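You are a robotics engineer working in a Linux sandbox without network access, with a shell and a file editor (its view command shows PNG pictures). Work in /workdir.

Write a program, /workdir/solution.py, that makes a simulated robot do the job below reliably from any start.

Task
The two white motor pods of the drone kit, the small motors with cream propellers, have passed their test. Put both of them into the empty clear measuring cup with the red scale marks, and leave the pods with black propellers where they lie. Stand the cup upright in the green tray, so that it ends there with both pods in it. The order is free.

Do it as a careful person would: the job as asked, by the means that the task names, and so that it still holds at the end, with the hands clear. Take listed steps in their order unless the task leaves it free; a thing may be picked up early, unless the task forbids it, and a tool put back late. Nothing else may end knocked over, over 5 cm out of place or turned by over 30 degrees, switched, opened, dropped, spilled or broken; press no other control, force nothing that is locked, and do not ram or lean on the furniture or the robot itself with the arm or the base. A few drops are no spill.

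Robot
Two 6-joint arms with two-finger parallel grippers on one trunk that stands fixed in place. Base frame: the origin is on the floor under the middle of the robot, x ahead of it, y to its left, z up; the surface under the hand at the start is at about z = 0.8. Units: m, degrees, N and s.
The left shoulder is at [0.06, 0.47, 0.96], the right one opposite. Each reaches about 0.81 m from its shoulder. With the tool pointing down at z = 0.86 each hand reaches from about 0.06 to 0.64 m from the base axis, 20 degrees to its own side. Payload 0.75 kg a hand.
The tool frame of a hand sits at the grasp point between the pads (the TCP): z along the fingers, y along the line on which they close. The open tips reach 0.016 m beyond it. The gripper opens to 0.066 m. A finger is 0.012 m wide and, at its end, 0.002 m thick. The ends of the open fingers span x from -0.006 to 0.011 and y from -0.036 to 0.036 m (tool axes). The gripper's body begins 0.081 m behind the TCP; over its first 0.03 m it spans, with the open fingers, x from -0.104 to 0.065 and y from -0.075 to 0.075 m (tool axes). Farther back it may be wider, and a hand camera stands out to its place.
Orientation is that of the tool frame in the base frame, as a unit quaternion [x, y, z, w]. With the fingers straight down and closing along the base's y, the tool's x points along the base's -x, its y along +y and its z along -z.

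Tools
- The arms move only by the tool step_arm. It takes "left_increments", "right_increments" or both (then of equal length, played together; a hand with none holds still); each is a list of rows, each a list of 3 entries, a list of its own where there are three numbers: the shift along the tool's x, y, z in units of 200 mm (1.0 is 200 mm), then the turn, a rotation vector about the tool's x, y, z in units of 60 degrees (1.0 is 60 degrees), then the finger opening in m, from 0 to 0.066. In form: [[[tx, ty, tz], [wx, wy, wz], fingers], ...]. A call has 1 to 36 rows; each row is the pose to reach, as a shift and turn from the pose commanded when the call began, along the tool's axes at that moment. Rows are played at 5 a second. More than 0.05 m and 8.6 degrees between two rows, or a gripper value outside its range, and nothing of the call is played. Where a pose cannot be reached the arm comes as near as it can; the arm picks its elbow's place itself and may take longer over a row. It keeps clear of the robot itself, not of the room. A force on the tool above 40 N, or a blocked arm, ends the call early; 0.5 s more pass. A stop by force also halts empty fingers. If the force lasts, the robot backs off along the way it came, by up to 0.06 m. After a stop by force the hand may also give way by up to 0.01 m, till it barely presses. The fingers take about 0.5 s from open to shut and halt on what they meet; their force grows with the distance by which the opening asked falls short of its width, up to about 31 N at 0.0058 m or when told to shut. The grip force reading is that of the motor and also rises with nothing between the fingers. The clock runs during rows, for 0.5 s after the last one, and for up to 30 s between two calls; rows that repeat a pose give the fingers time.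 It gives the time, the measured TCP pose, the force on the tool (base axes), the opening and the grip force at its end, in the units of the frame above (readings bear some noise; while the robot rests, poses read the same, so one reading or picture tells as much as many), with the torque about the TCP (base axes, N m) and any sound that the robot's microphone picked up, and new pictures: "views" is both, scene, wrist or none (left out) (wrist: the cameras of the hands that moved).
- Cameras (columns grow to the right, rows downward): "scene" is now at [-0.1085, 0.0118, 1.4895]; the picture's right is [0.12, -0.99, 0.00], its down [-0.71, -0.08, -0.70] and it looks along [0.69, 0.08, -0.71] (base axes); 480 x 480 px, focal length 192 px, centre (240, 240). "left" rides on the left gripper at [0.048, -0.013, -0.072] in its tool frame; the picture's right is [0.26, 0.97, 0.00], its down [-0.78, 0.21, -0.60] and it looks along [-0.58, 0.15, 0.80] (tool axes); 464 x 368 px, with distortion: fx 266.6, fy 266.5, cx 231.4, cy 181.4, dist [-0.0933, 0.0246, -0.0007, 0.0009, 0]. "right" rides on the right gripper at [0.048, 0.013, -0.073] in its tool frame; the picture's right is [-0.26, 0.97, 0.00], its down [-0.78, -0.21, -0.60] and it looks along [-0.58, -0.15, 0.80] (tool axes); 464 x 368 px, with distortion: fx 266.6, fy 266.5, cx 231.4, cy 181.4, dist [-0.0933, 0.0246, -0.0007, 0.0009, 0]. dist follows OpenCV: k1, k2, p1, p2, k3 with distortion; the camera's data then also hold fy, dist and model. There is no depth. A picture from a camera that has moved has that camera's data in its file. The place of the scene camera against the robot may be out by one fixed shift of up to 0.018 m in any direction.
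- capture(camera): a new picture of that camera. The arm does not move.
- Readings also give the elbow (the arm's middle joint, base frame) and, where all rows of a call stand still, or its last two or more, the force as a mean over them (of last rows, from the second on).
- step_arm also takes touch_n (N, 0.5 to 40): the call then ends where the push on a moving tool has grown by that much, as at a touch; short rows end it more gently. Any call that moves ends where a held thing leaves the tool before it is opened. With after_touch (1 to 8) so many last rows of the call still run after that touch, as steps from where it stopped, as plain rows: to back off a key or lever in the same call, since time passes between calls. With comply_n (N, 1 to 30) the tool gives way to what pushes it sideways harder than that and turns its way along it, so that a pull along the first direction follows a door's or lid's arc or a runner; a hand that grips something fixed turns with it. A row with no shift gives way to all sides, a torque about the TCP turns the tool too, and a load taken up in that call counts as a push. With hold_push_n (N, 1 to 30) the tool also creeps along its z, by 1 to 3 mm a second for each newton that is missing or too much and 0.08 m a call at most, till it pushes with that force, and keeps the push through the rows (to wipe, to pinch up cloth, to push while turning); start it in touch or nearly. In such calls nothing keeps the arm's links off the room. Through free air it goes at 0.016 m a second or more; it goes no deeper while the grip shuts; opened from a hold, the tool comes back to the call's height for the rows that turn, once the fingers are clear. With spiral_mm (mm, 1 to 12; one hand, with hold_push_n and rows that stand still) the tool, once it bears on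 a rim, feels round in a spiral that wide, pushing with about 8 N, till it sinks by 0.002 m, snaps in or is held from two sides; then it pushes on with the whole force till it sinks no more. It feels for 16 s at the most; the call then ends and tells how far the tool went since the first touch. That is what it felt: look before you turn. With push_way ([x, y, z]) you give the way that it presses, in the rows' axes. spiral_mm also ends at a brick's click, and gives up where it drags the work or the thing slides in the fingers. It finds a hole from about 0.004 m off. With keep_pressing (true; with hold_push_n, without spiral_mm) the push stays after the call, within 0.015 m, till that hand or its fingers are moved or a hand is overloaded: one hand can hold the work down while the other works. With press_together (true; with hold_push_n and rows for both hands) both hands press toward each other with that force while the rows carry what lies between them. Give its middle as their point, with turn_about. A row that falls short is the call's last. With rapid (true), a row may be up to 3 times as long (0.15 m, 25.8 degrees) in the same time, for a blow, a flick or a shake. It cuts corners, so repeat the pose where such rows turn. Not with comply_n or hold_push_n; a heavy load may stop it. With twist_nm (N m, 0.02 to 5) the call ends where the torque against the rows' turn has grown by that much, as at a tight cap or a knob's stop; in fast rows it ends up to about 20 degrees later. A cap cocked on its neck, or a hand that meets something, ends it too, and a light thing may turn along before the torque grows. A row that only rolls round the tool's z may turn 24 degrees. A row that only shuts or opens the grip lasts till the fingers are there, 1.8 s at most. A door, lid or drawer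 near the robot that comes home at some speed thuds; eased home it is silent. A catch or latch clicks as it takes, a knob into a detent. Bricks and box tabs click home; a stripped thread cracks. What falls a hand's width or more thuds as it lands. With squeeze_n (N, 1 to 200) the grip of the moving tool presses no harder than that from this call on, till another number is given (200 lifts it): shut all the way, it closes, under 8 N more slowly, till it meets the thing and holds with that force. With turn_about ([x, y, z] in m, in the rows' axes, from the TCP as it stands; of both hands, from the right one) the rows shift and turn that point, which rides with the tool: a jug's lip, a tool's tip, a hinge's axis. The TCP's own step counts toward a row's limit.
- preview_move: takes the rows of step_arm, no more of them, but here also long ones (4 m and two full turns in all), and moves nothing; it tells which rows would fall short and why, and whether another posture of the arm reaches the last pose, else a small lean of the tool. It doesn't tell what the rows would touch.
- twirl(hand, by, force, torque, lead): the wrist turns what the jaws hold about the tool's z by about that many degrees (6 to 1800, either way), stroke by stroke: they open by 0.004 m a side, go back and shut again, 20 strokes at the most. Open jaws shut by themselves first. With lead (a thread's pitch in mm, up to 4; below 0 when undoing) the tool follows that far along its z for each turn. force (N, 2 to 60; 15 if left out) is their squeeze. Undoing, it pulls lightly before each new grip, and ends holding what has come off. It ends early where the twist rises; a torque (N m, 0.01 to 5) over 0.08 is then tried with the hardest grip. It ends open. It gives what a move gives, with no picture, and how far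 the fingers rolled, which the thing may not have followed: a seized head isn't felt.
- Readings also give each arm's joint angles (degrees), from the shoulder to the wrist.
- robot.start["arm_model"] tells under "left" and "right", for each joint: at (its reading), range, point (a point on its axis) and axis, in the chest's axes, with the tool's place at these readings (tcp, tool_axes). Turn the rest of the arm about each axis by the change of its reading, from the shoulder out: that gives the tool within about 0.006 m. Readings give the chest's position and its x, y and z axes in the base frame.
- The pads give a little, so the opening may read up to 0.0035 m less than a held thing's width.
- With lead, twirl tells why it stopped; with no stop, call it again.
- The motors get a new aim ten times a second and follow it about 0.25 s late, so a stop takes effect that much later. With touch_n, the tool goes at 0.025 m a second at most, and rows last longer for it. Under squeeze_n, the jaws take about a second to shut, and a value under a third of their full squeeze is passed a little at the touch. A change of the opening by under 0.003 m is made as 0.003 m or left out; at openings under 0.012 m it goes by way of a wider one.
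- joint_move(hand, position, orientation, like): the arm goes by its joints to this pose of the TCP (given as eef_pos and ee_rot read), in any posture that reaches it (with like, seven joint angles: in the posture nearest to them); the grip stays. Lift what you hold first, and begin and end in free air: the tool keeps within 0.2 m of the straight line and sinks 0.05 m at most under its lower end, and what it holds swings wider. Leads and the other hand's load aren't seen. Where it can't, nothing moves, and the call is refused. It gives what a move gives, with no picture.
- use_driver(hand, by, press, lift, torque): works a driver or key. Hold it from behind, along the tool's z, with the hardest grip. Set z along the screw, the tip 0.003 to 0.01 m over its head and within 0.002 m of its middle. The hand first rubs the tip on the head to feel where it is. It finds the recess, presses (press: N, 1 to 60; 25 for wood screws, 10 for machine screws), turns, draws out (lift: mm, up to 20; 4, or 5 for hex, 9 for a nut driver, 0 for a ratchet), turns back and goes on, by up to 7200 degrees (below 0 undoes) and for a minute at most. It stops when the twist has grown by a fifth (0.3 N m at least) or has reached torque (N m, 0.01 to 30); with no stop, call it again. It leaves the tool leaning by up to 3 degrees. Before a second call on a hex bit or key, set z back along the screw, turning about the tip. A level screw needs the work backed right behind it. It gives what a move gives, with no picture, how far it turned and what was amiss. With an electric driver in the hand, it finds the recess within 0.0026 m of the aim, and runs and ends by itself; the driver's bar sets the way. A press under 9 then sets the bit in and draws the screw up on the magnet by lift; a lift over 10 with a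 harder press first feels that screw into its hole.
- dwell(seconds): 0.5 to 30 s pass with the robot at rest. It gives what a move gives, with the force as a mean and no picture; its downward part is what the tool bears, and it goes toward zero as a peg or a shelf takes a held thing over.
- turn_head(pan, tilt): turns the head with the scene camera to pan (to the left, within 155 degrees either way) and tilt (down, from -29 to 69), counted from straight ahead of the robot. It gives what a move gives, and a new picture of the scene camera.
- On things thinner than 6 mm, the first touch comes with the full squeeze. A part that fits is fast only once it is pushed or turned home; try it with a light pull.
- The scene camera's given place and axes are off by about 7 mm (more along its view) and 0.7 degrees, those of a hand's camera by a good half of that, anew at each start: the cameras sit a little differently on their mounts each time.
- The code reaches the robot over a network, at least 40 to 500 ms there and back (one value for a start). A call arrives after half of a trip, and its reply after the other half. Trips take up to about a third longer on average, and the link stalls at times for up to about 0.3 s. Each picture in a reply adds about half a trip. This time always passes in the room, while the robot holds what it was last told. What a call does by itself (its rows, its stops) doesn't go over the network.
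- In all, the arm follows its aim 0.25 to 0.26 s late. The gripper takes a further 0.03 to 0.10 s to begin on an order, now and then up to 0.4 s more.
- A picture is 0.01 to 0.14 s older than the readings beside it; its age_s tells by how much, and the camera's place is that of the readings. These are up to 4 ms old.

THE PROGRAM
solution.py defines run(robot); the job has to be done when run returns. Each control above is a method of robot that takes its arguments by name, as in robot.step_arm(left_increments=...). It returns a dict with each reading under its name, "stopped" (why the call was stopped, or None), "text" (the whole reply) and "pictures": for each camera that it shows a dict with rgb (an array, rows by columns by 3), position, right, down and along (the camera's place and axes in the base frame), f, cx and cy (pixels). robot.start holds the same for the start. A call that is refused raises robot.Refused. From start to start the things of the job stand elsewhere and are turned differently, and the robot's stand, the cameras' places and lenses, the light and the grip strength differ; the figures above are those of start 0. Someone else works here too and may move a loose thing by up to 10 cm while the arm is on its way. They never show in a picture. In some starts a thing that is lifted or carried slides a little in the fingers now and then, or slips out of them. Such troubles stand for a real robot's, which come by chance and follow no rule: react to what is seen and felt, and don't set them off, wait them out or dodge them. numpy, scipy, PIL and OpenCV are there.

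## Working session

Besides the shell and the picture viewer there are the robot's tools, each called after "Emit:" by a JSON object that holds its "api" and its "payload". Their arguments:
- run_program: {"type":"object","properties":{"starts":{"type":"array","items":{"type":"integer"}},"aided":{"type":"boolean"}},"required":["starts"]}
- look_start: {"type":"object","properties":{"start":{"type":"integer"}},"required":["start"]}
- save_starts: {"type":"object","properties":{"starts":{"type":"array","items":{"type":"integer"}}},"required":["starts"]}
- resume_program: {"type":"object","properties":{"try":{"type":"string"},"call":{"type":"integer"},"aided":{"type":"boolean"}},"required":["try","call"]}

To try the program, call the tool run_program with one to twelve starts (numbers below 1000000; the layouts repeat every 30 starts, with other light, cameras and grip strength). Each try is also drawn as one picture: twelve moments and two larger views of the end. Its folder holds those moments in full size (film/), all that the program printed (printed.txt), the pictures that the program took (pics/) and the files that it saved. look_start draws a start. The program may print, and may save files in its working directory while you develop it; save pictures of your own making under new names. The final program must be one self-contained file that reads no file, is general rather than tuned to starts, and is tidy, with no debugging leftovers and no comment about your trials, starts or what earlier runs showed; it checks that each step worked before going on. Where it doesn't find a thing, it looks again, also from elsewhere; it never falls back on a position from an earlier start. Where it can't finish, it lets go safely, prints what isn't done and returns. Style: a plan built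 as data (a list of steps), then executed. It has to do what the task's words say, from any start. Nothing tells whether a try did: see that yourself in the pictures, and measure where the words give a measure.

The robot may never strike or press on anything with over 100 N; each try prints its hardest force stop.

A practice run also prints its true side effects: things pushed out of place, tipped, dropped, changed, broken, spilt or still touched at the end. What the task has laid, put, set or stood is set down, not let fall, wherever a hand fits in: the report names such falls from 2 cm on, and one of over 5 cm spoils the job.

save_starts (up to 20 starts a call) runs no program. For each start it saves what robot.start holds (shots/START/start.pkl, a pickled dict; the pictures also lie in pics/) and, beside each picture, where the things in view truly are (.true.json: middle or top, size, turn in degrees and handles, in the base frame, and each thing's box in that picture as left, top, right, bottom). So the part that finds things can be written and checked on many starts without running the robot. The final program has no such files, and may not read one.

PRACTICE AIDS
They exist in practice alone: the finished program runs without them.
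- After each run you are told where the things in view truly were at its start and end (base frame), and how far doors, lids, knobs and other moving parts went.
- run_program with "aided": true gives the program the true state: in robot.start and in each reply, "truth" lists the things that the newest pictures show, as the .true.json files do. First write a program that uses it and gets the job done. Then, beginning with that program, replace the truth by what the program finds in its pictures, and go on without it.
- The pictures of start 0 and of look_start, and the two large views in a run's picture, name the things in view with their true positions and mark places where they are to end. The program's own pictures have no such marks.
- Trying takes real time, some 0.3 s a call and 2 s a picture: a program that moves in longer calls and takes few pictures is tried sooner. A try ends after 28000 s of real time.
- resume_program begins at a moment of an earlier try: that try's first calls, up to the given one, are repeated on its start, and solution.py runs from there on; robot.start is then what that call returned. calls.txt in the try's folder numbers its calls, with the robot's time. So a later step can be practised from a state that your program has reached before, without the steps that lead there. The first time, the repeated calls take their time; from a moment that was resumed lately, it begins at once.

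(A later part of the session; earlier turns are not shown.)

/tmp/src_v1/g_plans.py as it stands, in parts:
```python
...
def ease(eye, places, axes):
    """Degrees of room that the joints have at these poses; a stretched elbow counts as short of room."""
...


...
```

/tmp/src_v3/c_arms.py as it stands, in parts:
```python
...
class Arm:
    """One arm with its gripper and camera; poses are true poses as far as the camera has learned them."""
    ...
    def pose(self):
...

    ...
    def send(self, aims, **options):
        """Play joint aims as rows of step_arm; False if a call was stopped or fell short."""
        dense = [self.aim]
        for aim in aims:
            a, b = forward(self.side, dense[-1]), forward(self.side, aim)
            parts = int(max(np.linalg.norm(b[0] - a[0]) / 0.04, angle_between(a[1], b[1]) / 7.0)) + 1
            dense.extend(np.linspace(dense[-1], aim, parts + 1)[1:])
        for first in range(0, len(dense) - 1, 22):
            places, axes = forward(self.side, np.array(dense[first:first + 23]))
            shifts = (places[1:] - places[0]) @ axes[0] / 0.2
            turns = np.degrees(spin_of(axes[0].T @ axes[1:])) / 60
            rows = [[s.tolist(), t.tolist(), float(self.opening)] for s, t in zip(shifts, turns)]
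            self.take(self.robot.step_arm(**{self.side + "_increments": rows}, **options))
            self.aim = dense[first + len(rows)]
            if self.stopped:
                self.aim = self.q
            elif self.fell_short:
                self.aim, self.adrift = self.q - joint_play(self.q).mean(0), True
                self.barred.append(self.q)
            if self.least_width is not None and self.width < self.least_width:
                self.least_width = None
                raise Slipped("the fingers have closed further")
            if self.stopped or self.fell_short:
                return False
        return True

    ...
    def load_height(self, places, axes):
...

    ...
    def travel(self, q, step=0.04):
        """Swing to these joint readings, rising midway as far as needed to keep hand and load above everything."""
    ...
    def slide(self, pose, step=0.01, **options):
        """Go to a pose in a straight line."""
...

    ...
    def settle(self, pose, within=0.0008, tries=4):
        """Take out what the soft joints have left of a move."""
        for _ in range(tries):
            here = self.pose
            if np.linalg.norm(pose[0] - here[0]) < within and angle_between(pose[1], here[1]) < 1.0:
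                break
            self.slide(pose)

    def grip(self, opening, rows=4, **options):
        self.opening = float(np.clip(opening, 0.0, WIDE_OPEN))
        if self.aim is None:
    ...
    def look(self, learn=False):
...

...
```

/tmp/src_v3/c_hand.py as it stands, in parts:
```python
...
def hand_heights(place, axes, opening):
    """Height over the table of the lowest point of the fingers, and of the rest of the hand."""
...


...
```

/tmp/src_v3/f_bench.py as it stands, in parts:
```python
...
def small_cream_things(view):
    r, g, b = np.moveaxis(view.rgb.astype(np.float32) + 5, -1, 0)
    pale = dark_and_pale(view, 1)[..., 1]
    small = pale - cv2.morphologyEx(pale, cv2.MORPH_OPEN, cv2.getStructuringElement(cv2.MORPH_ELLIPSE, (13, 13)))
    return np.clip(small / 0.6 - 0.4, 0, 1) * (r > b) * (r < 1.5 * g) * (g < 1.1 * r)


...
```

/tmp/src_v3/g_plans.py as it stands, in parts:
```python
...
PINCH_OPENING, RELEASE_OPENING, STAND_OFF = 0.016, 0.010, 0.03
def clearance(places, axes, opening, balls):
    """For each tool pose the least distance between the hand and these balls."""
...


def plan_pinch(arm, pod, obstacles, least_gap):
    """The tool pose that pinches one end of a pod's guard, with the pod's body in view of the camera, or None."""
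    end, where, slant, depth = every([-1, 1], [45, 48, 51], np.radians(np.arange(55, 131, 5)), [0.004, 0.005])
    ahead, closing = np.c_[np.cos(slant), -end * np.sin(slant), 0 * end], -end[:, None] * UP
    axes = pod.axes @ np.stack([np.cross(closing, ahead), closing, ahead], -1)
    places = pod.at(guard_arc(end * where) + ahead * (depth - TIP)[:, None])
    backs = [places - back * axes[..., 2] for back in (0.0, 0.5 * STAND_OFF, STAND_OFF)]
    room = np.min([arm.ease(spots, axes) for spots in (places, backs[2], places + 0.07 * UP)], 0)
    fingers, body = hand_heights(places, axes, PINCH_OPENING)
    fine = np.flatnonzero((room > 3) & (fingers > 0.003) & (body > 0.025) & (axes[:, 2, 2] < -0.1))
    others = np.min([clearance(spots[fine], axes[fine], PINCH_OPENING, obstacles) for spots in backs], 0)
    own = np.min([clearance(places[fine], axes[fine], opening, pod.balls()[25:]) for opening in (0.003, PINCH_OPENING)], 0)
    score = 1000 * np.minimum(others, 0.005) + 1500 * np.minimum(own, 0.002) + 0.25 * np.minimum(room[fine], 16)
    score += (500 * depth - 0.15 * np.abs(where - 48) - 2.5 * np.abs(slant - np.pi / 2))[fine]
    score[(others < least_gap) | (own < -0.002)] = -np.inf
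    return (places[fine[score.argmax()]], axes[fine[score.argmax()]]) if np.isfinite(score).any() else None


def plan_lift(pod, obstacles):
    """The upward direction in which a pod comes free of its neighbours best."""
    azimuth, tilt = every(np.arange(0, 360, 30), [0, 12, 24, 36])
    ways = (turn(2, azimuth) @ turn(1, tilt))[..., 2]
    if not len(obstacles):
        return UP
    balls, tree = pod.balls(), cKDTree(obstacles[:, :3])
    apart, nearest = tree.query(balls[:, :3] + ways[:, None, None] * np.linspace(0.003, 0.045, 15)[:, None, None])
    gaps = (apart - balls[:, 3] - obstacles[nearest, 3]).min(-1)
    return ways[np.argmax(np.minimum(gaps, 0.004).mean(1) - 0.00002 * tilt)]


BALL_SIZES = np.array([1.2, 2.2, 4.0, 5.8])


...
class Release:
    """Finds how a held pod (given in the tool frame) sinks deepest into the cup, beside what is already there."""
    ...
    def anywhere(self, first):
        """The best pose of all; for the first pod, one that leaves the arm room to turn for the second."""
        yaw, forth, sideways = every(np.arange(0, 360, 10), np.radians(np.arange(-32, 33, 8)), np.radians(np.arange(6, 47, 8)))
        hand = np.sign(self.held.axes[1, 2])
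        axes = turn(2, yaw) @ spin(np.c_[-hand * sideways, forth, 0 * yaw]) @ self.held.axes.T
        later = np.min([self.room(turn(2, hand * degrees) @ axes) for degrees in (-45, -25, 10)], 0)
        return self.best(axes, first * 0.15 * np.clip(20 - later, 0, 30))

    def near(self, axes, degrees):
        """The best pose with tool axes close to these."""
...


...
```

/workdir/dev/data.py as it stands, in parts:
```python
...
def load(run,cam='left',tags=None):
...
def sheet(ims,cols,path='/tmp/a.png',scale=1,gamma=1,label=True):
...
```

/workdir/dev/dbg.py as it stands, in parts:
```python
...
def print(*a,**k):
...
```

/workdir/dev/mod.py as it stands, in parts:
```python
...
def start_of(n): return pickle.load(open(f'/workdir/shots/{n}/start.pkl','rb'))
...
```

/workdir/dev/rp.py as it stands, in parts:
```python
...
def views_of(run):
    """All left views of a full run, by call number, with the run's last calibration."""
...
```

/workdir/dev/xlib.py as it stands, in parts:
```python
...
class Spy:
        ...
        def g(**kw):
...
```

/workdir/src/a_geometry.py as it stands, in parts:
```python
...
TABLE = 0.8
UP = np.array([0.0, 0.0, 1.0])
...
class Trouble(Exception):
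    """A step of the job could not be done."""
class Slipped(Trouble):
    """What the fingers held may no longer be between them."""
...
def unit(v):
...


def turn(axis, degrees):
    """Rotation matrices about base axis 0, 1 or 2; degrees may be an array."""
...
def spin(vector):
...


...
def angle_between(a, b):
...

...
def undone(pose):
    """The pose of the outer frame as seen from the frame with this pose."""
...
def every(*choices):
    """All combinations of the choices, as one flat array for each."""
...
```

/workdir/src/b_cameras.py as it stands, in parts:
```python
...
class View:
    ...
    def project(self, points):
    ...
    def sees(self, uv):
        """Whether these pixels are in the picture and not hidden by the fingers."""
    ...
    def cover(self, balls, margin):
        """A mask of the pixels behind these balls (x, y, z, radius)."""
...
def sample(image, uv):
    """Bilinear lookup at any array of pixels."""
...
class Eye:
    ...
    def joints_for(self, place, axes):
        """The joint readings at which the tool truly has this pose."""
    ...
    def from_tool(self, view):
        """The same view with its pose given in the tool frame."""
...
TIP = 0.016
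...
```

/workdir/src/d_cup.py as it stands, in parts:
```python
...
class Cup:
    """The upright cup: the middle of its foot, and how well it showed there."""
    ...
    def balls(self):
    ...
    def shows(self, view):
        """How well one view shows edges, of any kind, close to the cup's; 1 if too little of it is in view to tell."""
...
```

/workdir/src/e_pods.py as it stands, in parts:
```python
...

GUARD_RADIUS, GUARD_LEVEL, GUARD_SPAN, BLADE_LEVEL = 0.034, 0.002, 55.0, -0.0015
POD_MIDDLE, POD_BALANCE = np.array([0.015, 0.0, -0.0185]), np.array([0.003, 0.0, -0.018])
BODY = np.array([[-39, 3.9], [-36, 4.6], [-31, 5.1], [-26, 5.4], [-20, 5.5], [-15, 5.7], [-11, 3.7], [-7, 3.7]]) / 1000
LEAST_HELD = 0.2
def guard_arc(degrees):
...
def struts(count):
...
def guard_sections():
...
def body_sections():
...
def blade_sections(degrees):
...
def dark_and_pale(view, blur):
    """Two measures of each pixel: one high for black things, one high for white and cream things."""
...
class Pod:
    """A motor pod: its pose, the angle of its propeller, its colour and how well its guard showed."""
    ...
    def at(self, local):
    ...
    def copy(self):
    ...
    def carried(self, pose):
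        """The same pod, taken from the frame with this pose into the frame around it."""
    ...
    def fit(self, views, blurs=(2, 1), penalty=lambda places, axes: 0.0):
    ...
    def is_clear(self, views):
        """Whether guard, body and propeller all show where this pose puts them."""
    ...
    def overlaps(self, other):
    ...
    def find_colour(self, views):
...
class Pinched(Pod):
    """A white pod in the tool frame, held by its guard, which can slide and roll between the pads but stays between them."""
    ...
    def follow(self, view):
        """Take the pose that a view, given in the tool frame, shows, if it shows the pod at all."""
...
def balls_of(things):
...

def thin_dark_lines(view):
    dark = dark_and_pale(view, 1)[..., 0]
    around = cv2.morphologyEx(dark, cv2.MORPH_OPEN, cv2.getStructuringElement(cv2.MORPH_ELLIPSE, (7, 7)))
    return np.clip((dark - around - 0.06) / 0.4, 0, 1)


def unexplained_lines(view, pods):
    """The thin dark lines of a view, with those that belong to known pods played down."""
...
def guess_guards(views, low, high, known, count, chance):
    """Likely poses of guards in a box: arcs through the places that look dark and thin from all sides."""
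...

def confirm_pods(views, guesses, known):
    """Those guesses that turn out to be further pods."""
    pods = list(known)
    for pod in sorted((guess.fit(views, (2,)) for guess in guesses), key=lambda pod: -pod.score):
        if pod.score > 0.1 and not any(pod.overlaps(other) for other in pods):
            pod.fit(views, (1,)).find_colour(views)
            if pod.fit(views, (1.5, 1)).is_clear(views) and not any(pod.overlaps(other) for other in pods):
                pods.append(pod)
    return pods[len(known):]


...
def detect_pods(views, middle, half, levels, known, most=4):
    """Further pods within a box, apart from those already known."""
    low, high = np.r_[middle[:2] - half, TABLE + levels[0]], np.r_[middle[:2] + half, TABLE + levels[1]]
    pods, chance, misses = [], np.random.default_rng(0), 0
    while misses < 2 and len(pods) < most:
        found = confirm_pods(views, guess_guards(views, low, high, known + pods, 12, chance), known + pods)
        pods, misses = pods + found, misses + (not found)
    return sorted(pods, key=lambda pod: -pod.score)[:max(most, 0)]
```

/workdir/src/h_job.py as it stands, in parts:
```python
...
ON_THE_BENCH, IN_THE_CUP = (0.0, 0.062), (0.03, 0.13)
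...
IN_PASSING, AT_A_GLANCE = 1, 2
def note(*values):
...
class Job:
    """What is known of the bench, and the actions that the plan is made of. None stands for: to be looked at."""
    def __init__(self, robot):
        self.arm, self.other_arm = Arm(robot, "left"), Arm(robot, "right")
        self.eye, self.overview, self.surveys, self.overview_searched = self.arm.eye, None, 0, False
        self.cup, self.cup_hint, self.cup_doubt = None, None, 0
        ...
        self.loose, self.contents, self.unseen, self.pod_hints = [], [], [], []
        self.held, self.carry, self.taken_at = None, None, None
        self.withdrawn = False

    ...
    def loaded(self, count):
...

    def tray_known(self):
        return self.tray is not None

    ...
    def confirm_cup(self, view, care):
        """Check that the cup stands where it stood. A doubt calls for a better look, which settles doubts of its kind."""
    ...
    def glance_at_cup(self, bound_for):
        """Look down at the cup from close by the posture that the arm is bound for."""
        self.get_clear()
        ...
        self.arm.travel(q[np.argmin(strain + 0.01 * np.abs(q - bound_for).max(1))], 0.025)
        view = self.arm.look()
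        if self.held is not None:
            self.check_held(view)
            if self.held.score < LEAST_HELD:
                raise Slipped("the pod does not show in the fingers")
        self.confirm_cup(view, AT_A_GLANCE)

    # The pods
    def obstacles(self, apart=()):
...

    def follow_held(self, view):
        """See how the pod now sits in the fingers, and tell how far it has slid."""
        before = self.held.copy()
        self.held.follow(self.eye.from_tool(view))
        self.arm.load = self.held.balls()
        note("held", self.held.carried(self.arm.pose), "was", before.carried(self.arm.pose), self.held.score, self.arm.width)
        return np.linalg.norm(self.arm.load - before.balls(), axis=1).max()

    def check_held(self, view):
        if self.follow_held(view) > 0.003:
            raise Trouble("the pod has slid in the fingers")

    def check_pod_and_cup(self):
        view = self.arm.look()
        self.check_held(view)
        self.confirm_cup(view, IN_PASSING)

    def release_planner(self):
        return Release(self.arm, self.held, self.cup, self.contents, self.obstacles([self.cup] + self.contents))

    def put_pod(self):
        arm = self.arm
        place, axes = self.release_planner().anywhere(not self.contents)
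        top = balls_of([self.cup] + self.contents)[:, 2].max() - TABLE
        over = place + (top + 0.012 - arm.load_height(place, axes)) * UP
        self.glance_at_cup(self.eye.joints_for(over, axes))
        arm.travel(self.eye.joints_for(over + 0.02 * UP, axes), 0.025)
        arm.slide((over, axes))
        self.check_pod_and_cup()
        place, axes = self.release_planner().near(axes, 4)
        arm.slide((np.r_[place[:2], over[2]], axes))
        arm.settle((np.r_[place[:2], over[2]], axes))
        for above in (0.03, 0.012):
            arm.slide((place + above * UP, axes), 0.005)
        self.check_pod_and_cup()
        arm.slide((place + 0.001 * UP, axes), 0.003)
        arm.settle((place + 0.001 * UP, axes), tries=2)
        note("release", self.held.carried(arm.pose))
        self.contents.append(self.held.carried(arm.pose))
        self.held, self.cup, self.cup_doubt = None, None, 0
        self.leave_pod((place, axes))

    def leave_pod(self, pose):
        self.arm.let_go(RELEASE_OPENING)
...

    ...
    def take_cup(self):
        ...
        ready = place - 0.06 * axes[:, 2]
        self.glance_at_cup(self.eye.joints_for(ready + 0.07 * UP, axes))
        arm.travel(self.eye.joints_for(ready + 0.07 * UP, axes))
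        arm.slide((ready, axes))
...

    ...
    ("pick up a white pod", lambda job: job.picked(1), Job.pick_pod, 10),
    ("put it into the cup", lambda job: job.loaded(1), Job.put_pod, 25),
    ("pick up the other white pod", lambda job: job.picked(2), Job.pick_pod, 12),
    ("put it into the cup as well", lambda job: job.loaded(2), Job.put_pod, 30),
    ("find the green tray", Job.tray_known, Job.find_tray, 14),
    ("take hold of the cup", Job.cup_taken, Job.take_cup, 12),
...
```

```bash
cd /workdir/dev; cat > k5.py <<'EOF'
from mod import *
from rp import views_of
run='024_start1'; E,V=views_of(run); N=pickle.load(open(f'../runs/{run}/eye.pkl','rb'))['notes']
n,v=[(n,v) for n,v in N if v[0]=='pods at'][1]; known=[Pod(p['place'],p['axes'],p['blade'],p['white']) for p in v[2]]
vs=[x for k,x in V.items() if k<=n][-6:]
off=known[2].place-np.array([0.651,0.134,0.806]); hub=np.array([0.633,0.096,0.805])+off; z=unit([0.73,0.68,-0.08])
best=[]
for a in range(0,360,15):
    x=spin(z*np.radians(a))@unit(np.cross(z,UP)); p=Pod(hub,np.c_[x,np.cross(z,x),z]).fit(vs,(4,2)); best.append(p)
p=max(best,key=lambda p:p.score); p.fit(vs,(1,)).find_colour(vs); p.fit(vs,(1.5,1))
print(p.place,hub,p.axes[2],p.score,p.white,p.blade,p.shows(vs,body_sections(),True),p.shows(vs,blade_sections(p.blade),True),p.is_clear(vs),[p.overlaps(k) for k in known])
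spot=v[1]; low,high=np.r_[spot[:2]-.12,.8],np.r_[spot[:2]+.12,.862]
ch=np.random.default_rng(0)
for r in range(2):
  G=guess_guards(vs,low,high,known,12,ch)
  print([(round(np.linalg.norm(g.place-p.place)*1000),round(angle_between(g.axes,p.axes))) for g in G])
out=[]
for w in vs:
    u=w.project(p.at(POD_MIDDLE)); M=np.array([[3,0,140-3*u[0]],[0,3,140-3*u[1]]])
    im=cv2.warpAffine(w.rgb,M,(280,280),flags=cv2.INTER_CUBIC); out.append(im)
for w in vs:
    u=w.project(p.at(POD_MIDDLE)); M=np.array([[3,0,140-3*u[0]],[0,3,140-3*u[1]]])
    out.append(cv2.warpAffine(np.dstack([(unexplained_lines(w,known)*255).astype(np.uint8)]*2+[(1-w.free)*120]),M,(280,280)))
sheet(out,6,gamma=.75,scale=1)
EOF
python k5.py
```

```text
[0.6284 0.0907 0.8038] [0.629  0.0908 0.8045] [ 0.9216  0.3769 -0.093 ] 0.3287246271415993 True -64.0 0.4885855515797933 0.2879998809412906 True [np.False_, np.False_, np.False_]
[(18, 92), (18, 104), (17, 109), (17, 109), (49, 135), (53, 107), (20, 119), (17, 124), (47, 144), (14, 85), (18, 125), (14, 100)]
[(17, 112), (16, 101), (20, 103), (19, 118), (22, 83), (47, 142), (23, 124), (16, 105), (16, 96), (15, 121), (16, 115), (50, 137)]
```

View /tmp/a.png

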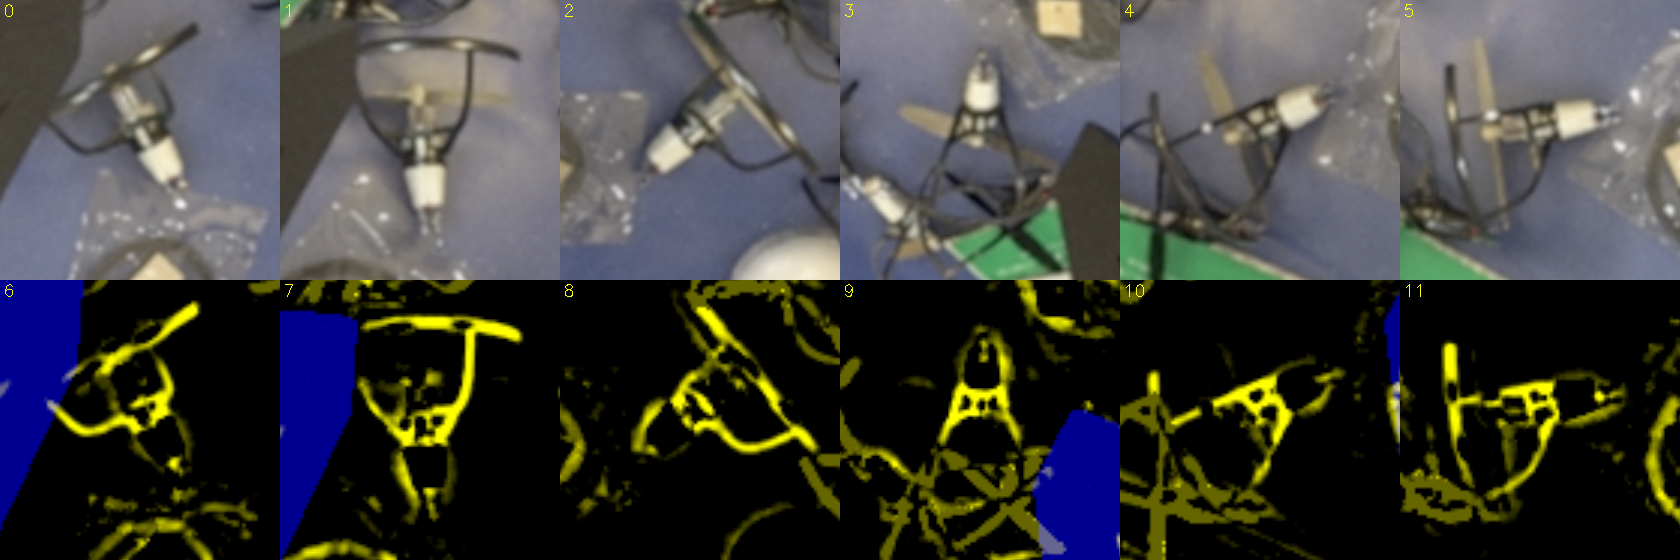

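```bash
cd /workdir/dev; cat >> k5.py <<'EOF'
step=0.0013; views=vs
grid = np.stack(np.meshgrid(*[np.arange(a, b, step, np.float32) for a, b in zip(low, high)], indexing="ij"), -1)
def vol(measure):
    total, seen = 0.0, 0
    for view in views:
        uv = view.project(grid); visible = view.sees(uv)
        total, seen = total + visible * sample(measure(view), uv), seen + visible
    return (total / np.maximum(seen + 0.3, 0.5 * len(views) + 1)).astype(np.float32)
def at(V,P): i=np.rint((P-low)/step).astype(int); return V[i[...,0],i[...,1],i[...,2]]
arc=p.at(guard_arc(np.linspace(-50,50,11)))
for name,m in (('unexpl',lambda v:unexplained_lines(v,known)),('all',thin_dark_lines)):
    V1=vol(m); mx=ndimage.maximum_filter(V1,3); pk=np.sort(V1[V1>=mx-.04])[::-1]
    print(name,'thr1500',pk[1500].round(2),'arc',at(mx,arc).round(2),'strut',at(mx,p.at(struts(6)[0])).round(2))
def sleeve(view):
    pale = dark_and_pale(view, 2)[..., 1]
    return np.clip((pale - cv2.morphologyEx(pale, cv2.MORPH_OPEN, cv2.getStructuringElement(cv2.MORPH_ELLIPSE, (21, 21))))/.8,0,1)
V2=vol(sleeve); print('body',at(V2,p.at(np.arange(-36,-10,2)[:,None]*UP/1000)).round(2),'max',V2.max(),'q',np.quantile(V2,[.5,.99,.999,.9999]).round(2))
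EOF
python k5.py | tail -3
```

```text
unexpl thr1500 0.31 arc [0.39 0.4  0.37 0.19 0.27 0.42 0.47 0.45 0.5  0.74 0.85] strut [0.93 0.93 0.92 0.84 0.58 0.63]
all thr1500 0.46 arc [0.63 0.57 0.4  0.37 0.3  0.43 0.47 0.47 0.52 0.78 0.85] strut [0.93 0.93 0.92 0.84 0.58 0.67]
body [0.3  0.62 0.83 0.94 0.95 0.95 0.89 0.78 0.82 0.83 0.73 0.73 0.8 ] max 0.95238096 q [0.06 0.56 0.92 0.95]
```

```bash
cd /workdir; cp -r src /tmp/src_v4; python - <<'EOF'
def sub(f,a,b):
    s=open(f).read(); assert s.count(a)==1,(f,a,s.count(a)); open(f,'w').write(s.replace(a,b))
f='src/c_arms.py'
sub(f,'''            if self.stopped:
                self.aim = self.q
''','''            if self.stopped:
                self.aim, self.adrift = self.q, True
''')
sub(f,'''                break
            self.slide(pose)
''','''                break
            self.slide(pose)
        self.adrift |= bool(np.linalg.norm(pose[0] - self.pose[0]) > 0.003)
''')
f='src/e_pods.py'
s=open(f).read()
a=s.index('def thin_dark_lines'); b=s.index('def confirm_pods')
s=s[:a]+'''def stands_out(tone, size):
    """By how much things narrower than size pixels rise above what is around them."""
    return cv2.morphologyEx(tone, cv2.MORPH_TOPHAT, cv2.getStructuringElement(cv2.MORPH_ELLIPSE, (size, size)))


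def thin_dark_lines(view):
    return np.clip((stands_out(dark_and_pale(view, 1)[..., 0], 7) - 0.06) / 0.4, 0, 1)


def pod_clues(view, known):
    """How much each pixel looks like a guard and like a white body; what belongs to known pods is played down."""
    clues = np.dstack([thin_dark_lines(view), np.clip(stands_out(dark_and_pale(view, 2)[..., 1], 23) / 0.9, 0, 1)])
    return np.where(view.cover(balls_of(known), 0.001)[..., None], np.minimum(clues, np.float32(0.3)), clues)


def guess_pods(views, low, high, known, white, chance):
    """Likely poses of pods in a box: arcs through places that look dark and thin from all sides, with a white body if asked."""
    step = 0.0013
    grid = np.stack(np.meshgrid(*[np.arange(a, b, step, np.float32) for a, b in zip(low, high)], indexing="ij"), -1)
    total, seen = 0.0, np.float32(0)
    for view in views:
        uv = view.project(grid)
        visible = view.sees(uv)[..., None]
        total, seen = total + visible * sample(pod_clues(view, known), uv), seen + visible
    lines, bodies = np.moveaxis(total / np.maximum(seen + 0.3, 0.5 * len(views) + 1), -1, 0)
    thickest = ndimage.maximum_filter(lines, 3)
    peaks = np.flatnonzero(lines >= thickest - 0.04)
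    points = grid.reshape(-1, 3)[peaks[np.argsort(-lines.ravel()[peaks])[:1500]]]
    lines, bodies = np.pad(np.maximum(lines, thickest - 0.15) ** 2, 1), np.pad(white * 0.5 * bodies ** 2, 1)

    def value(volume, spots):
        index = np.clip(np.rint((spots - low) / step).astype(int) + 1, 0, np.array(volume.shape) - 1)
        return volume[index[..., 0], index[..., 1], index[..., 2]]

    pairs = cKDTree(points).query_pairs(0.054, output_type="ndarray")
    a, b = points[pairs[chance.permutation(len(pairs))[:200000]].T]
    half = np.linalg.norm(b - a, axis=1) / 2
    a, b, half = (v[half > 0.018][:40000] for v in (a, b, half))
    y = unit(b - a)
    first, swing = unit(np.cross(y, chance.normal(size=y.shape))), np.radians(np.arange(0, 360, 15))[:, None, None]
    x = np.cos(swing) * first + np.sin(swing) * np.cross(y, first)
    hubs = (a + b) / 2 - x * np.sqrt(GUARD_RADIUS ** 2 - half ** 2)[:, None]
    x, y, hubs = x.reshape(-1, 3), np.broadcast_to(y, x.shape).reshape(-1, 3), hubs.reshape(-1, 3)
    for degrees, keep in (([-14, 0, 14], 30000), (np.linspace(-40, 40, 15), 1500)):
        score = sum(value(lines, hubs + along * x + across * y) for along, across, _ in guard_arc(np.array(degrees)))
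        shaft = (SLEEVE_LEVEL - GUARD_LEVEL) * np.cross(x, y)
        score = score / len(degrees) + np.maximum(value(bodies, hubs + shaft), value(bodies, hubs - shaft))
        x, y, hubs = (v[np.argsort(-score)[:keep]] for v in (x, y, hubs))
    turns = np.array([turn(2, degrees) @ turn(0, flip) for degrees in range(-24, 25, 4) for flip in (0, 180)])
    axes = (np.stack([x, y, np.cross(x, y)], -1)[:, None] @ turns).reshape(-1, 3, 3)
    places = np.repeat(hubs, len(turns), 0) - GUARD_LEVEL * axes[..., 2]
    score = sum(value(lines, places + axes @ point) for point in guard_sections()[:, 0]) / len(guard_sections())
    score += 0.5 * value(bodies, places + SLEEVE_LEVEL * axes[..., 2])
    score[places[:, 2] + np.minimum(axes[:, 2, 2] * BODY[0, 0], 0) < TABLE - 0.004] = 0
    guesses = []
    while len(guesses) < 12 and len(score) and score.max() > 0:
        best = np.argmax(score)
        guesses.append(Pod(places[best], axes[best]))
        score[(np.linalg.norm(places - places[best], axis=1) < 0.008) & (angle_between(axes, axes[best]) < 22)] = 0
    return guesses


'''+s[b:]
open(f,'w').write(s)
sub(f,'GUARD_RADIUS, GUARD_LEVEL, GUARD_SPAN, BLADE_LEVEL = 0.034, 0.002, 55.0, -0.0015','GUARD_RADIUS, GUARD_LEVEL, GUARD_SPAN, BLADE_LEVEL, SLEEVE_LEVEL = 0.034, 0.002, 55.0, -0.0015, -0.028')
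sub(f,'''    while misses < 2 and len(pods) < most:
        found = confirm_pods(views, guess_guards(views, low, high, known + pods, 12, chance), known + pods)
''','''    while misses < 3 and len(pods) < most:
        found = confirm_pods(views, guess_pods(views, low, high, known + pods, misses != 1, chance), known + pods)
''')
f='src/f_bench.py'
sub(f,'''    pale = dark_and_pale(view, 1)[..., 1]
    small = pale - cv2.morphologyEx(pale, cv2.MORPH_OPEN, cv2.getStructuringElement(cv2.MORPH_ELLIPSE, (13, 13)))
''','''    small = stands_out(dark_and_pale(view, 1)[..., 1], 13)
''')
EOF
cd dev; cat > k6.py <<'EOF'
# detection from scratch on logged 'pods at' looks
from mod import *
from rp import views_of
for run in sys.argv[1:]:
    E,V=views_of(run); N=pickle.load(open(f'../runs/{run}/eye.pkl','rb'))['notes']; row=run[-7:]
    for n,v in [(n,v) for n,v in N if v[0]=='pods at'][:4]:
        vs=[x for k,x in V.items() if k<=n][-6:]; t=time.process_time()
        F=detect_pods(vs,v[1],.12,ON_THE_BENCH,[])
        true=[t for t in (vs[-1].truth or []) if 'motor pod' in t['name'] and np.abs(np.array(t['centre'])-v[1])[:2].max()<.1]
        row+=' | was %s now %s true %d %.0fs'%(''.join(sorted('W' if p['white'] else 'b' for p in v[2])),''.join(sorted('W' if p.white else 'b' for p in F)),len(true),time.process_time()-t)
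    print(row,flush=True)
EOF
(python k6.py 024_start1 024_start5 024_start8 > /tmp/o1 &  python k6.py 024_start2 024_start6 024_start9 > /tmp/o2; wait); cat /tmp/o1 /tmp/o2
```

```text
_start1 | was WWbb now WWbb true 4 7s | was Wbb now WWb true 4 11s | was Wbb now WWbb true 4 11s | was Wbb now WWbb true 4 10s
_start5 | was  now  true 0 6s | was  now  true 0 5s | was WWbb now WWbb true 4 3s | was W now W true 1 8s
_start8 | was  now  true 0 5s | was  now  true 0 7s | was WWbb now WWbb true 4 3s | was Wbb now Wbb true 3 8s
_start2 | was WWb now WWbb true 4 6s | was WWbb now WWbb true 4 5s | was WWbb now WWb true 4 11s | was Wbb now WWb true 4 11s
_start6 | was WWbb now WWbb true 4 4s | was Wbb now Wbb true 3 9s | was Wbb now Wbb true 3 9s | was Wbb now Wbb true 3 9s
_start9 | was  now  true 0 6s | was  now  true 0 6s | was WWbb now WWbb true 4 5s | was Wbb now Wbb true 3 12s
```

```bash
cd /workdir; python - <<'EOF'
def sub(f,a,b):
    s=open(f).read(); assert s.count(a)==1,(f,a,s.count(a)); open(f,'w').write(s.replace(a,b))
f='src/g_plans.py'
s=open(f).read()
a=s.index('def plan_pinch'); b=s.index('def plan_lift')
s=s[:a]+'''def plan_pinch(arm, pod, obstacles, least_gap):
    """The tool pose that pinches a pod's guard with the body in view of the camera, or None.

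    Best is one end of the guard, taken squarely. Fingers that come askew turn the pod into line as they shut.
    """
    end, where, slant, depth, skew = every([-1, 1], [0, 45, 48, 51], np.arange(10, 181, 5), [0.004, 0.005, 0.006],
                                           np.arange(-36, 37, 12))
    ahead, closing = turn(2, -end * slant)[..., 0], -end[:, None] * UP
    square = pod.axes @ np.stack([np.cross(closing, ahead), closing, ahead], -1)
    axes, pinched = turn(2, skew) @ square, pod.at(guard_arc(end * where))
    places = pinched + (depth - TIP)[:, None] * axes[..., 2]
    fingers, body = hand_heights(places, axes, PINCH_OPENING)
    appeal = 500 * depth - 0.15 * np.minimum(np.abs(where - 48), 12) - 0.044 * np.abs(slant - 90) - 0.25 * np.abs(skew)
    fine = np.flatnonzero((fingers > 0.003) & (body > 0.025) & (axes[:, 2, 2] < -0.1) & ((where > 0) | (slant > 130)))
    room = np.min([arm.ease(places[fine] + way, axes[fine]) for way in (0.0, -STAND_OFF * axes[fine, :, 2], 0.07 * UP)], 0)
    appeal[fine] += 0.25 * np.minimum(room, 16)
    best, best_score = None, -np.inf
    for n in sorted(fine[room > 3], key=lambda n: -appeal[n]):
        if appeal[n] + 8 < best_score:
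            break
        shut = pinched[n] + (depth[n] - TIP) * square[n, :, 2]
        own = min(clearance([places[n]], [axes[n]], PINCH_OPENING, pod.balls())[0],
                  clearance([shut], [square[n]], 0.003, pod.balls()[25:])[0])
        way_in = places[n] - np.linspace(0, STAND_OFF, 3)[:, None] * axes[n, :, 2]
        others = clearance(way_in, [axes[n]] * 3, PINCH_OPENING, obstacles).min()
        score = appeal[n] + 1000 * min(others, 0.005) + 1500 * min(own, 0.002)
        if others > least_gap and own > -0.002 and score > best_score:
            best, best_score = (places[n], axes[n]), score
    return best


'''+s[b:]
open(f,'w').write(s)
sub(f,'np.radians(np.arange(6, 47, 8)))','np.radians(np.arange(-42, 47, 8)))')
f='src/h_job.py'
s=open(f).read()
a=s.index('    def follow_held'); b=s.index('    def leave_pod')
s=s[:a]+'''    def follow_held(self, view):
        """See how the pod now sits in the fingers, and tell how far it has slid."""
        before = self.held.copy()
        self.held.follow(self.eye.from_tool(view))
        self.arm.load = self.held.balls()
        note("held", self.held.carried(self.arm.pose), "was", before.carried(self.arm.pose), self.held.score, self.arm.width)
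        return np.linalg.norm(self.arm.load - before.balls(), axis=1).max()

    def release_planner(self):
        return Release(self.arm, self.held, self.cup, self.contents, self.obstacles([self.cup] + self.contents))

    def above_cup(self, place, axes):
        """The pose straight above this one at which the held pod clears the cup and what is in it."""
        top = balls_of([self.cup] + self.contents)[:, 2].max() - TABLE
        return place + (top + 0.012 - self.arm.load_height(place, axes)) * UP, axes

    def bring_pod(self):
        place, axes = self.release_planner().anywhere(not self.contents)
        view = self.glance_at_cup(self.eye.joints_for(*self.above_cup(place, axes)))
        slid = self.follow_held(view)
        if self.held.score < LEAST_HELD:
            raise Slipped("the pod does not show in the fingers")
        self.confirm_cup(view, AT_A_GLANCE)
        if slid > 0.003:
            place, axes = self.release_planner().anywhere(not self.contents)
        place, axes = self.above_cup(place, axes)
        self.arm.travel(self.eye.joints_for(place + 0.02 * UP, axes), 0.025)
        self.arm.slide((place, axes))
        self.poised = True

    def check_pod_and_cup(self):
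        view = self.arm.look()
        slid = self.follow_held(view)
        self.confirm_cup(view, IN_PASSING)
        return slid

    def put_pod(self):
        arm, self.poised = self.arm, False
        self.check_pod_and_cup()
        place, axes = self.release_planner().near(arm.pose[1], 4)
        arm.slide(self.above_cup(place, axes))
        arm.settle(self.above_cup(place, axes))
        for above in (0.03, 0.012):
            arm.slide((place + above * UP, axes), 0.005)
        if self.check_pod_and_cup() > 0.003:
            arm.slide(self.above_cup(place, axes))
            self.poised = True
            raise Trouble("the pod has slid in the fingers")
        arm.slide((place + 0.001 * UP, axes), 0.003)
        arm.settle((place + 0.001 * UP, axes), tries=2)
        note("release", self.held.carried(arm.pose))
        self.contents.append(self.held.carried(arm.pose))
        self.held, self.cup, self.cup_doubt = None, None, 0
        self.leave_pod((place, axes))

'''+s[b:]
open(f,'w').write(s)
sub(f,'''        view = self.arm.look()
        if self.held is not None:
            self.check_held(view)
            if self.held.score < LEAST_HELD:
                raise Slipped("the pod does not show in the fingers")
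        self.confirm_cup(view, AT_A_GLANCE)
''','''        return self.arm.look()
''')
sub(f,'''        self.glance_at_cup(self.eye.joints_for(ready + 0.07 * UP, axes))
''','''        self.confirm_cup(self.glance_at_cup(self.eye.joints_for(ready + 0.07 * UP, axes)), AT_A_GLANCE)
''')
sub(f,'''        self.held, self.carry, self.taken_at = None, None, None
''','''        self.held, self.poised, self.carry, self.taken_at = None, False, None, None
''')
sub(f,'''    def tray_known(self):''','''    def brought(self, count):
        return self.poised or self.loaded(count)

    def tray_known(self):''')
sub(f,'''    ("put it into the cup", lambda job: job.loaded(1), Job.put_pod, 25),
''','''    ("bring it over the cup", lambda job: job.brought(1), Job.bring_pod, 20),
    ("put it into the cup", lambda job: job.loaded(1), Job.put_pod, 20),
''')
sub(f,'''    ("put it into the cup as well", lambda job: job.loaded(2), Job.put_pod, 30),
''','''    ("bring that one over the cup", lambda job: job.brought(2), Job.bring_pod, 24),
    ("put it into the cup as well", lambda job: job.loaded(2), Job.put_pod, 24),
''')
EOF
cd dev; cat > k7.py <<'EOF'
# pinch + release feasibility for random rest poses, and change for the logged ones
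from mod import *
old={}; exec(''.join(open(f).read() for f in sorted(glob.glob('/tmp/src_v4/[a-g]_*.py'))),old)
class R: start=start_of(0)
arm=Arm(R,'left')
def describe(pod,pinch):
    if pinch is None: return 'none'
    P,A=pinch; ah=A[:,2]@pod.axes; tip=(P+TIP*A[:,2]-pod.place)@pod.axes
    return 'slant %.0f skew %.0f tip r %.1f a %.0f'%(abs(np.degrees(np.arctan2(ah[1],ah[0]))),np.degrees(np.arccos(min(1,abs(A[:,1]@pod.axes[:,2])))),np.hypot(*tip[:2])*1000,np.degrees(np.arctan2(tip[1],tip[0])))
for run in ('020_start37','020_start40','024_start1','024_start6','024_start9'):
    N=pickle.load(open(f'../runs/{run}/eye.pkl','rb'))['notes']; L=[v[2] for n,v in N if v[0]=='pods at' and v[2]]
    for pods in (L[0],L[-1]) if run=='024_start9' else (L[0],):
        pods=[Pod(p['place'],p['axes'],p['blade'],p['white']) for p in pods]; W=sorted((p for p in pods if p.white),key=lambda p:p.place[0])
        for i,p in enumerate(W):
            ob=balls_of([q for q in pods if q not in W[:i+1]]); t=time.time(); new=plan_pinch(arm,p,ob,.0005); t=time.time()-t
            print(run[-7:],p.axes[2].round(2),'| old',describe(p,old['plan_pinch'](arm,p,ob,.0005)),'| new',describe(p,new),'%.1fs'%t)
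rng=np.random.default_rng(0)
for up,h in (([.73,.68,-.09],.004),([.73,-.68,-.09],.004),([1,0,-.09],.004),([-.8,0,.6],.027)):
  for x in (.45,.62,.70):
    res=[]
    for yaw in range(0,360,30):
        u=unit(up); a=unit(np.cross(u,[0,.1,1])); A=turn(2,yaw)@np.array([a,np.cross(u,a),u]); p=Pod(np.array([x,.1,.8+h]),A,np.degrees(np.arctan2(u[0],-u[1])),True)
        pin=plan_pinch(arm,p,np.zeros((0,4)),.0005)
        if pin is None: res.append('--'); continue
        held=Pinched(p.carried(undone(pin))); cup=Cup(np.array([.35,.15,.8]),1)
        try: P,T=Release(arm,held,cup,[],np.zeros((0,4))).anywhere(False); res.append('%.0f'%((held.carried((P,T)).at(POD_MIDDLE)[2]-.8)*1000))
        except Trouble: res.append('xx')
    print(up,x,' '.join(res),flush=True)
EOF
python k7.py
```

```text
start37 [ 0.22 -0.87  0.44] | old slant 90 skew 0 tip r 30.5 a -42 | new slant 90 skew 0 tip r 29.8 a -40 0.1s
start37 [ 0.76 -0.64 -0.08] | old slant 100 skew 0 tip r 29.9 a -43 | new slant 100 skew 0 tip r 29.1 a -42 0.1s
start40 [ 0.2  -0.88  0.43] | old slant 65 skew 0 tip r 32.1 a -43 | new slant 65 skew 0 tip r 31.8 a -41 0.0s
start40 [ 0.77 -0.64 -0.07] | old slant 95 skew 0 tip r 30.3 a -39 | new slant 100 skew 0 tip r 29.1 a -42 0.1s
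_start1 [ 0.21 -0.88  0.43] | old slant 65 skew 0 tip r 32.1 a -43 | new slant 65 skew 0 tip r 31.8 a -41 0.1s
_start1 [ 0.75 -0.65 -0.09] | old slant 95 skew 0 tip r 30.2 a -42 | new slant 95 skew 0 tip r 29.4 a -41 0.1s
_start6 [ 0.19 -0.88  0.43] | old slant 75 skew 0 tip r 31.3 a -44 | new slant 75 skew 0 tip r 31.3 a -44 0.1s
_start6 [ 0.76 -0.64 -0.11] | old slant 100 skew 0 tip r 29.9 a -43 | new slant 100 skew 0 tip r 29.1 a -42 0.1s
_start9 [ 0.2  -0.88  0.43] | old slant 85 skew 0 tip r 30.8 a -41 | new slant 85 skew 0 tip r 30.0 a -43 0.1s
_start9 [ 0.76 -0.65 -0.09] | old slant 100 skew 0 tip r 29.9 a -43 | new slant 100 skew 0 tip r 29.1 a -42 0.1s
_start9 [ 0.97  0.24 -0.09] | old none | new slant 155 skew 0 tip r 28.7 a -56 0.1s
[0.73, 0.68, -0.09] 0.45 63 63 67 65 67 64 64 63 63 63 64 63
[0.73, 0.68, -0.09] 0.62 64 64 70 70 68 70 68 70 63 63 63 63
[0.73, 0.68, -0.09] 0.7 63 -- -- 70 70 70 70 70 -- 64 64 64
[0.73, -0.68, -0.09] 0.45 65 67 63 63 63 64 63 63 64 64 67 67
[0.73, -0.68, -0.09] 0.62 70 70 63 64 63 63 63 63 63 70 68 70
[0.73, -0.68, -0.09] 0.7 70 -- -- 63 64 64 63 63 -- 70 70 70
[1, 0, -0.09] 0.45 65 65 65 65 65 65 65 65 65 65 65 65
[1, 0, -0.09] 0.62 65 65 65 65 65 65 65 65 65 65 65 65
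[1, 0, -0.09] 0.7 65 -- -- 65 65 65 65 65 -- 65 65 65
[-0.8, 0, 0.6] 0.45 -- -- -- -- -- -- -- -- -- -- -- --
[-0.8, 0, 0.6] 0.62 -- -- -- -- -- -- -- -- -- -- -- --
[-0.8, 0, 0.6] 0.7 -- -- -- -- -- -- -- -- -- -- -- --
```

```bash
cd /workdir; ls; ls src dev runs | head -150; wc -l src/*.py
```

```text
dev
pics
runs
shots
solution.py
src
start0
dev:
007_start4_ba.pkl
007_start7_ba.pkl
ba0.py
ba1.py
c1.py
c2.py
c3.py
c4.py
c5.py
c6.py
c7.py
d1.py
d2.py
data.py
dbg.py
e2.py
e3.py
e4.py
e5.py
e6.py
e7.py
e8.py
e9.py
f1.py
fault.py
fitk.py
g1.py
geo.py
ih.py
ih2.py
ih3.py
ih4.py
ih5.py
ih6.py
ih7.py
k1.py
k2.py
k3.py
k4.py
k5.py
k6.py
k7.py
kin.py
kinds.py
lay.py
lg.sh
lib0.py
lib1.py
m1.py
mk.sh
mod.py
p1.py
p2.py
podA.pkl
podfit.py
podfit2.py
podgeo.py
podposes7.pkl
r1.py
r10.py
r11.py
r12.py
r2.py
r3.py
r4.py
r5.py
r6.py
r7.py
r8.py
r9.py
replay.py
rp.py
sh.py
sim.py
sim2.py
sim3.py
sim4.py
simb.py
simc.py
simd.py
sime.py
t1.py
t2.py
t3.py
t4.py
t5.py
t6.py
tr.py
tri.py
u1.py
u2.py
u3.py
v1.py
v2.py
v3.py
v4.py
v5.py
v6.py
v7.py
w1.py
w2.py
x7.py
xlib.py

runs:
002_start1
004_start6
005_start7
006_start7
007_start4
007_start7
008_start7
009_start7
010_start7
011_start7
012_start7
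013_start34
013_start41
013_start46
015_start7
016_start0
016_start34
016_start41
016_start46
017_start7
018_start33
018_start41
018_start42
018_start43
018_start44
018_start45
019_start31
019_start32
019_start33
019_start35
019_start36
019_start43
020_start37
020_start38
020_start39
020_start40
020_start47
020_start48
020_start49
020_start50
021_start51
021_start52
021_start53
021_start54
  114 src/a_geometry.py
  270 src/b_cameras.py
  204 src/c_arms.py
   37 src/c_hand.py
   77 src/d_cup.py
  311 src/e_pods.py
   89 src/f_bench.py
  160 src/g_plans.py
  475 src/h_job.py
 1737 total
```

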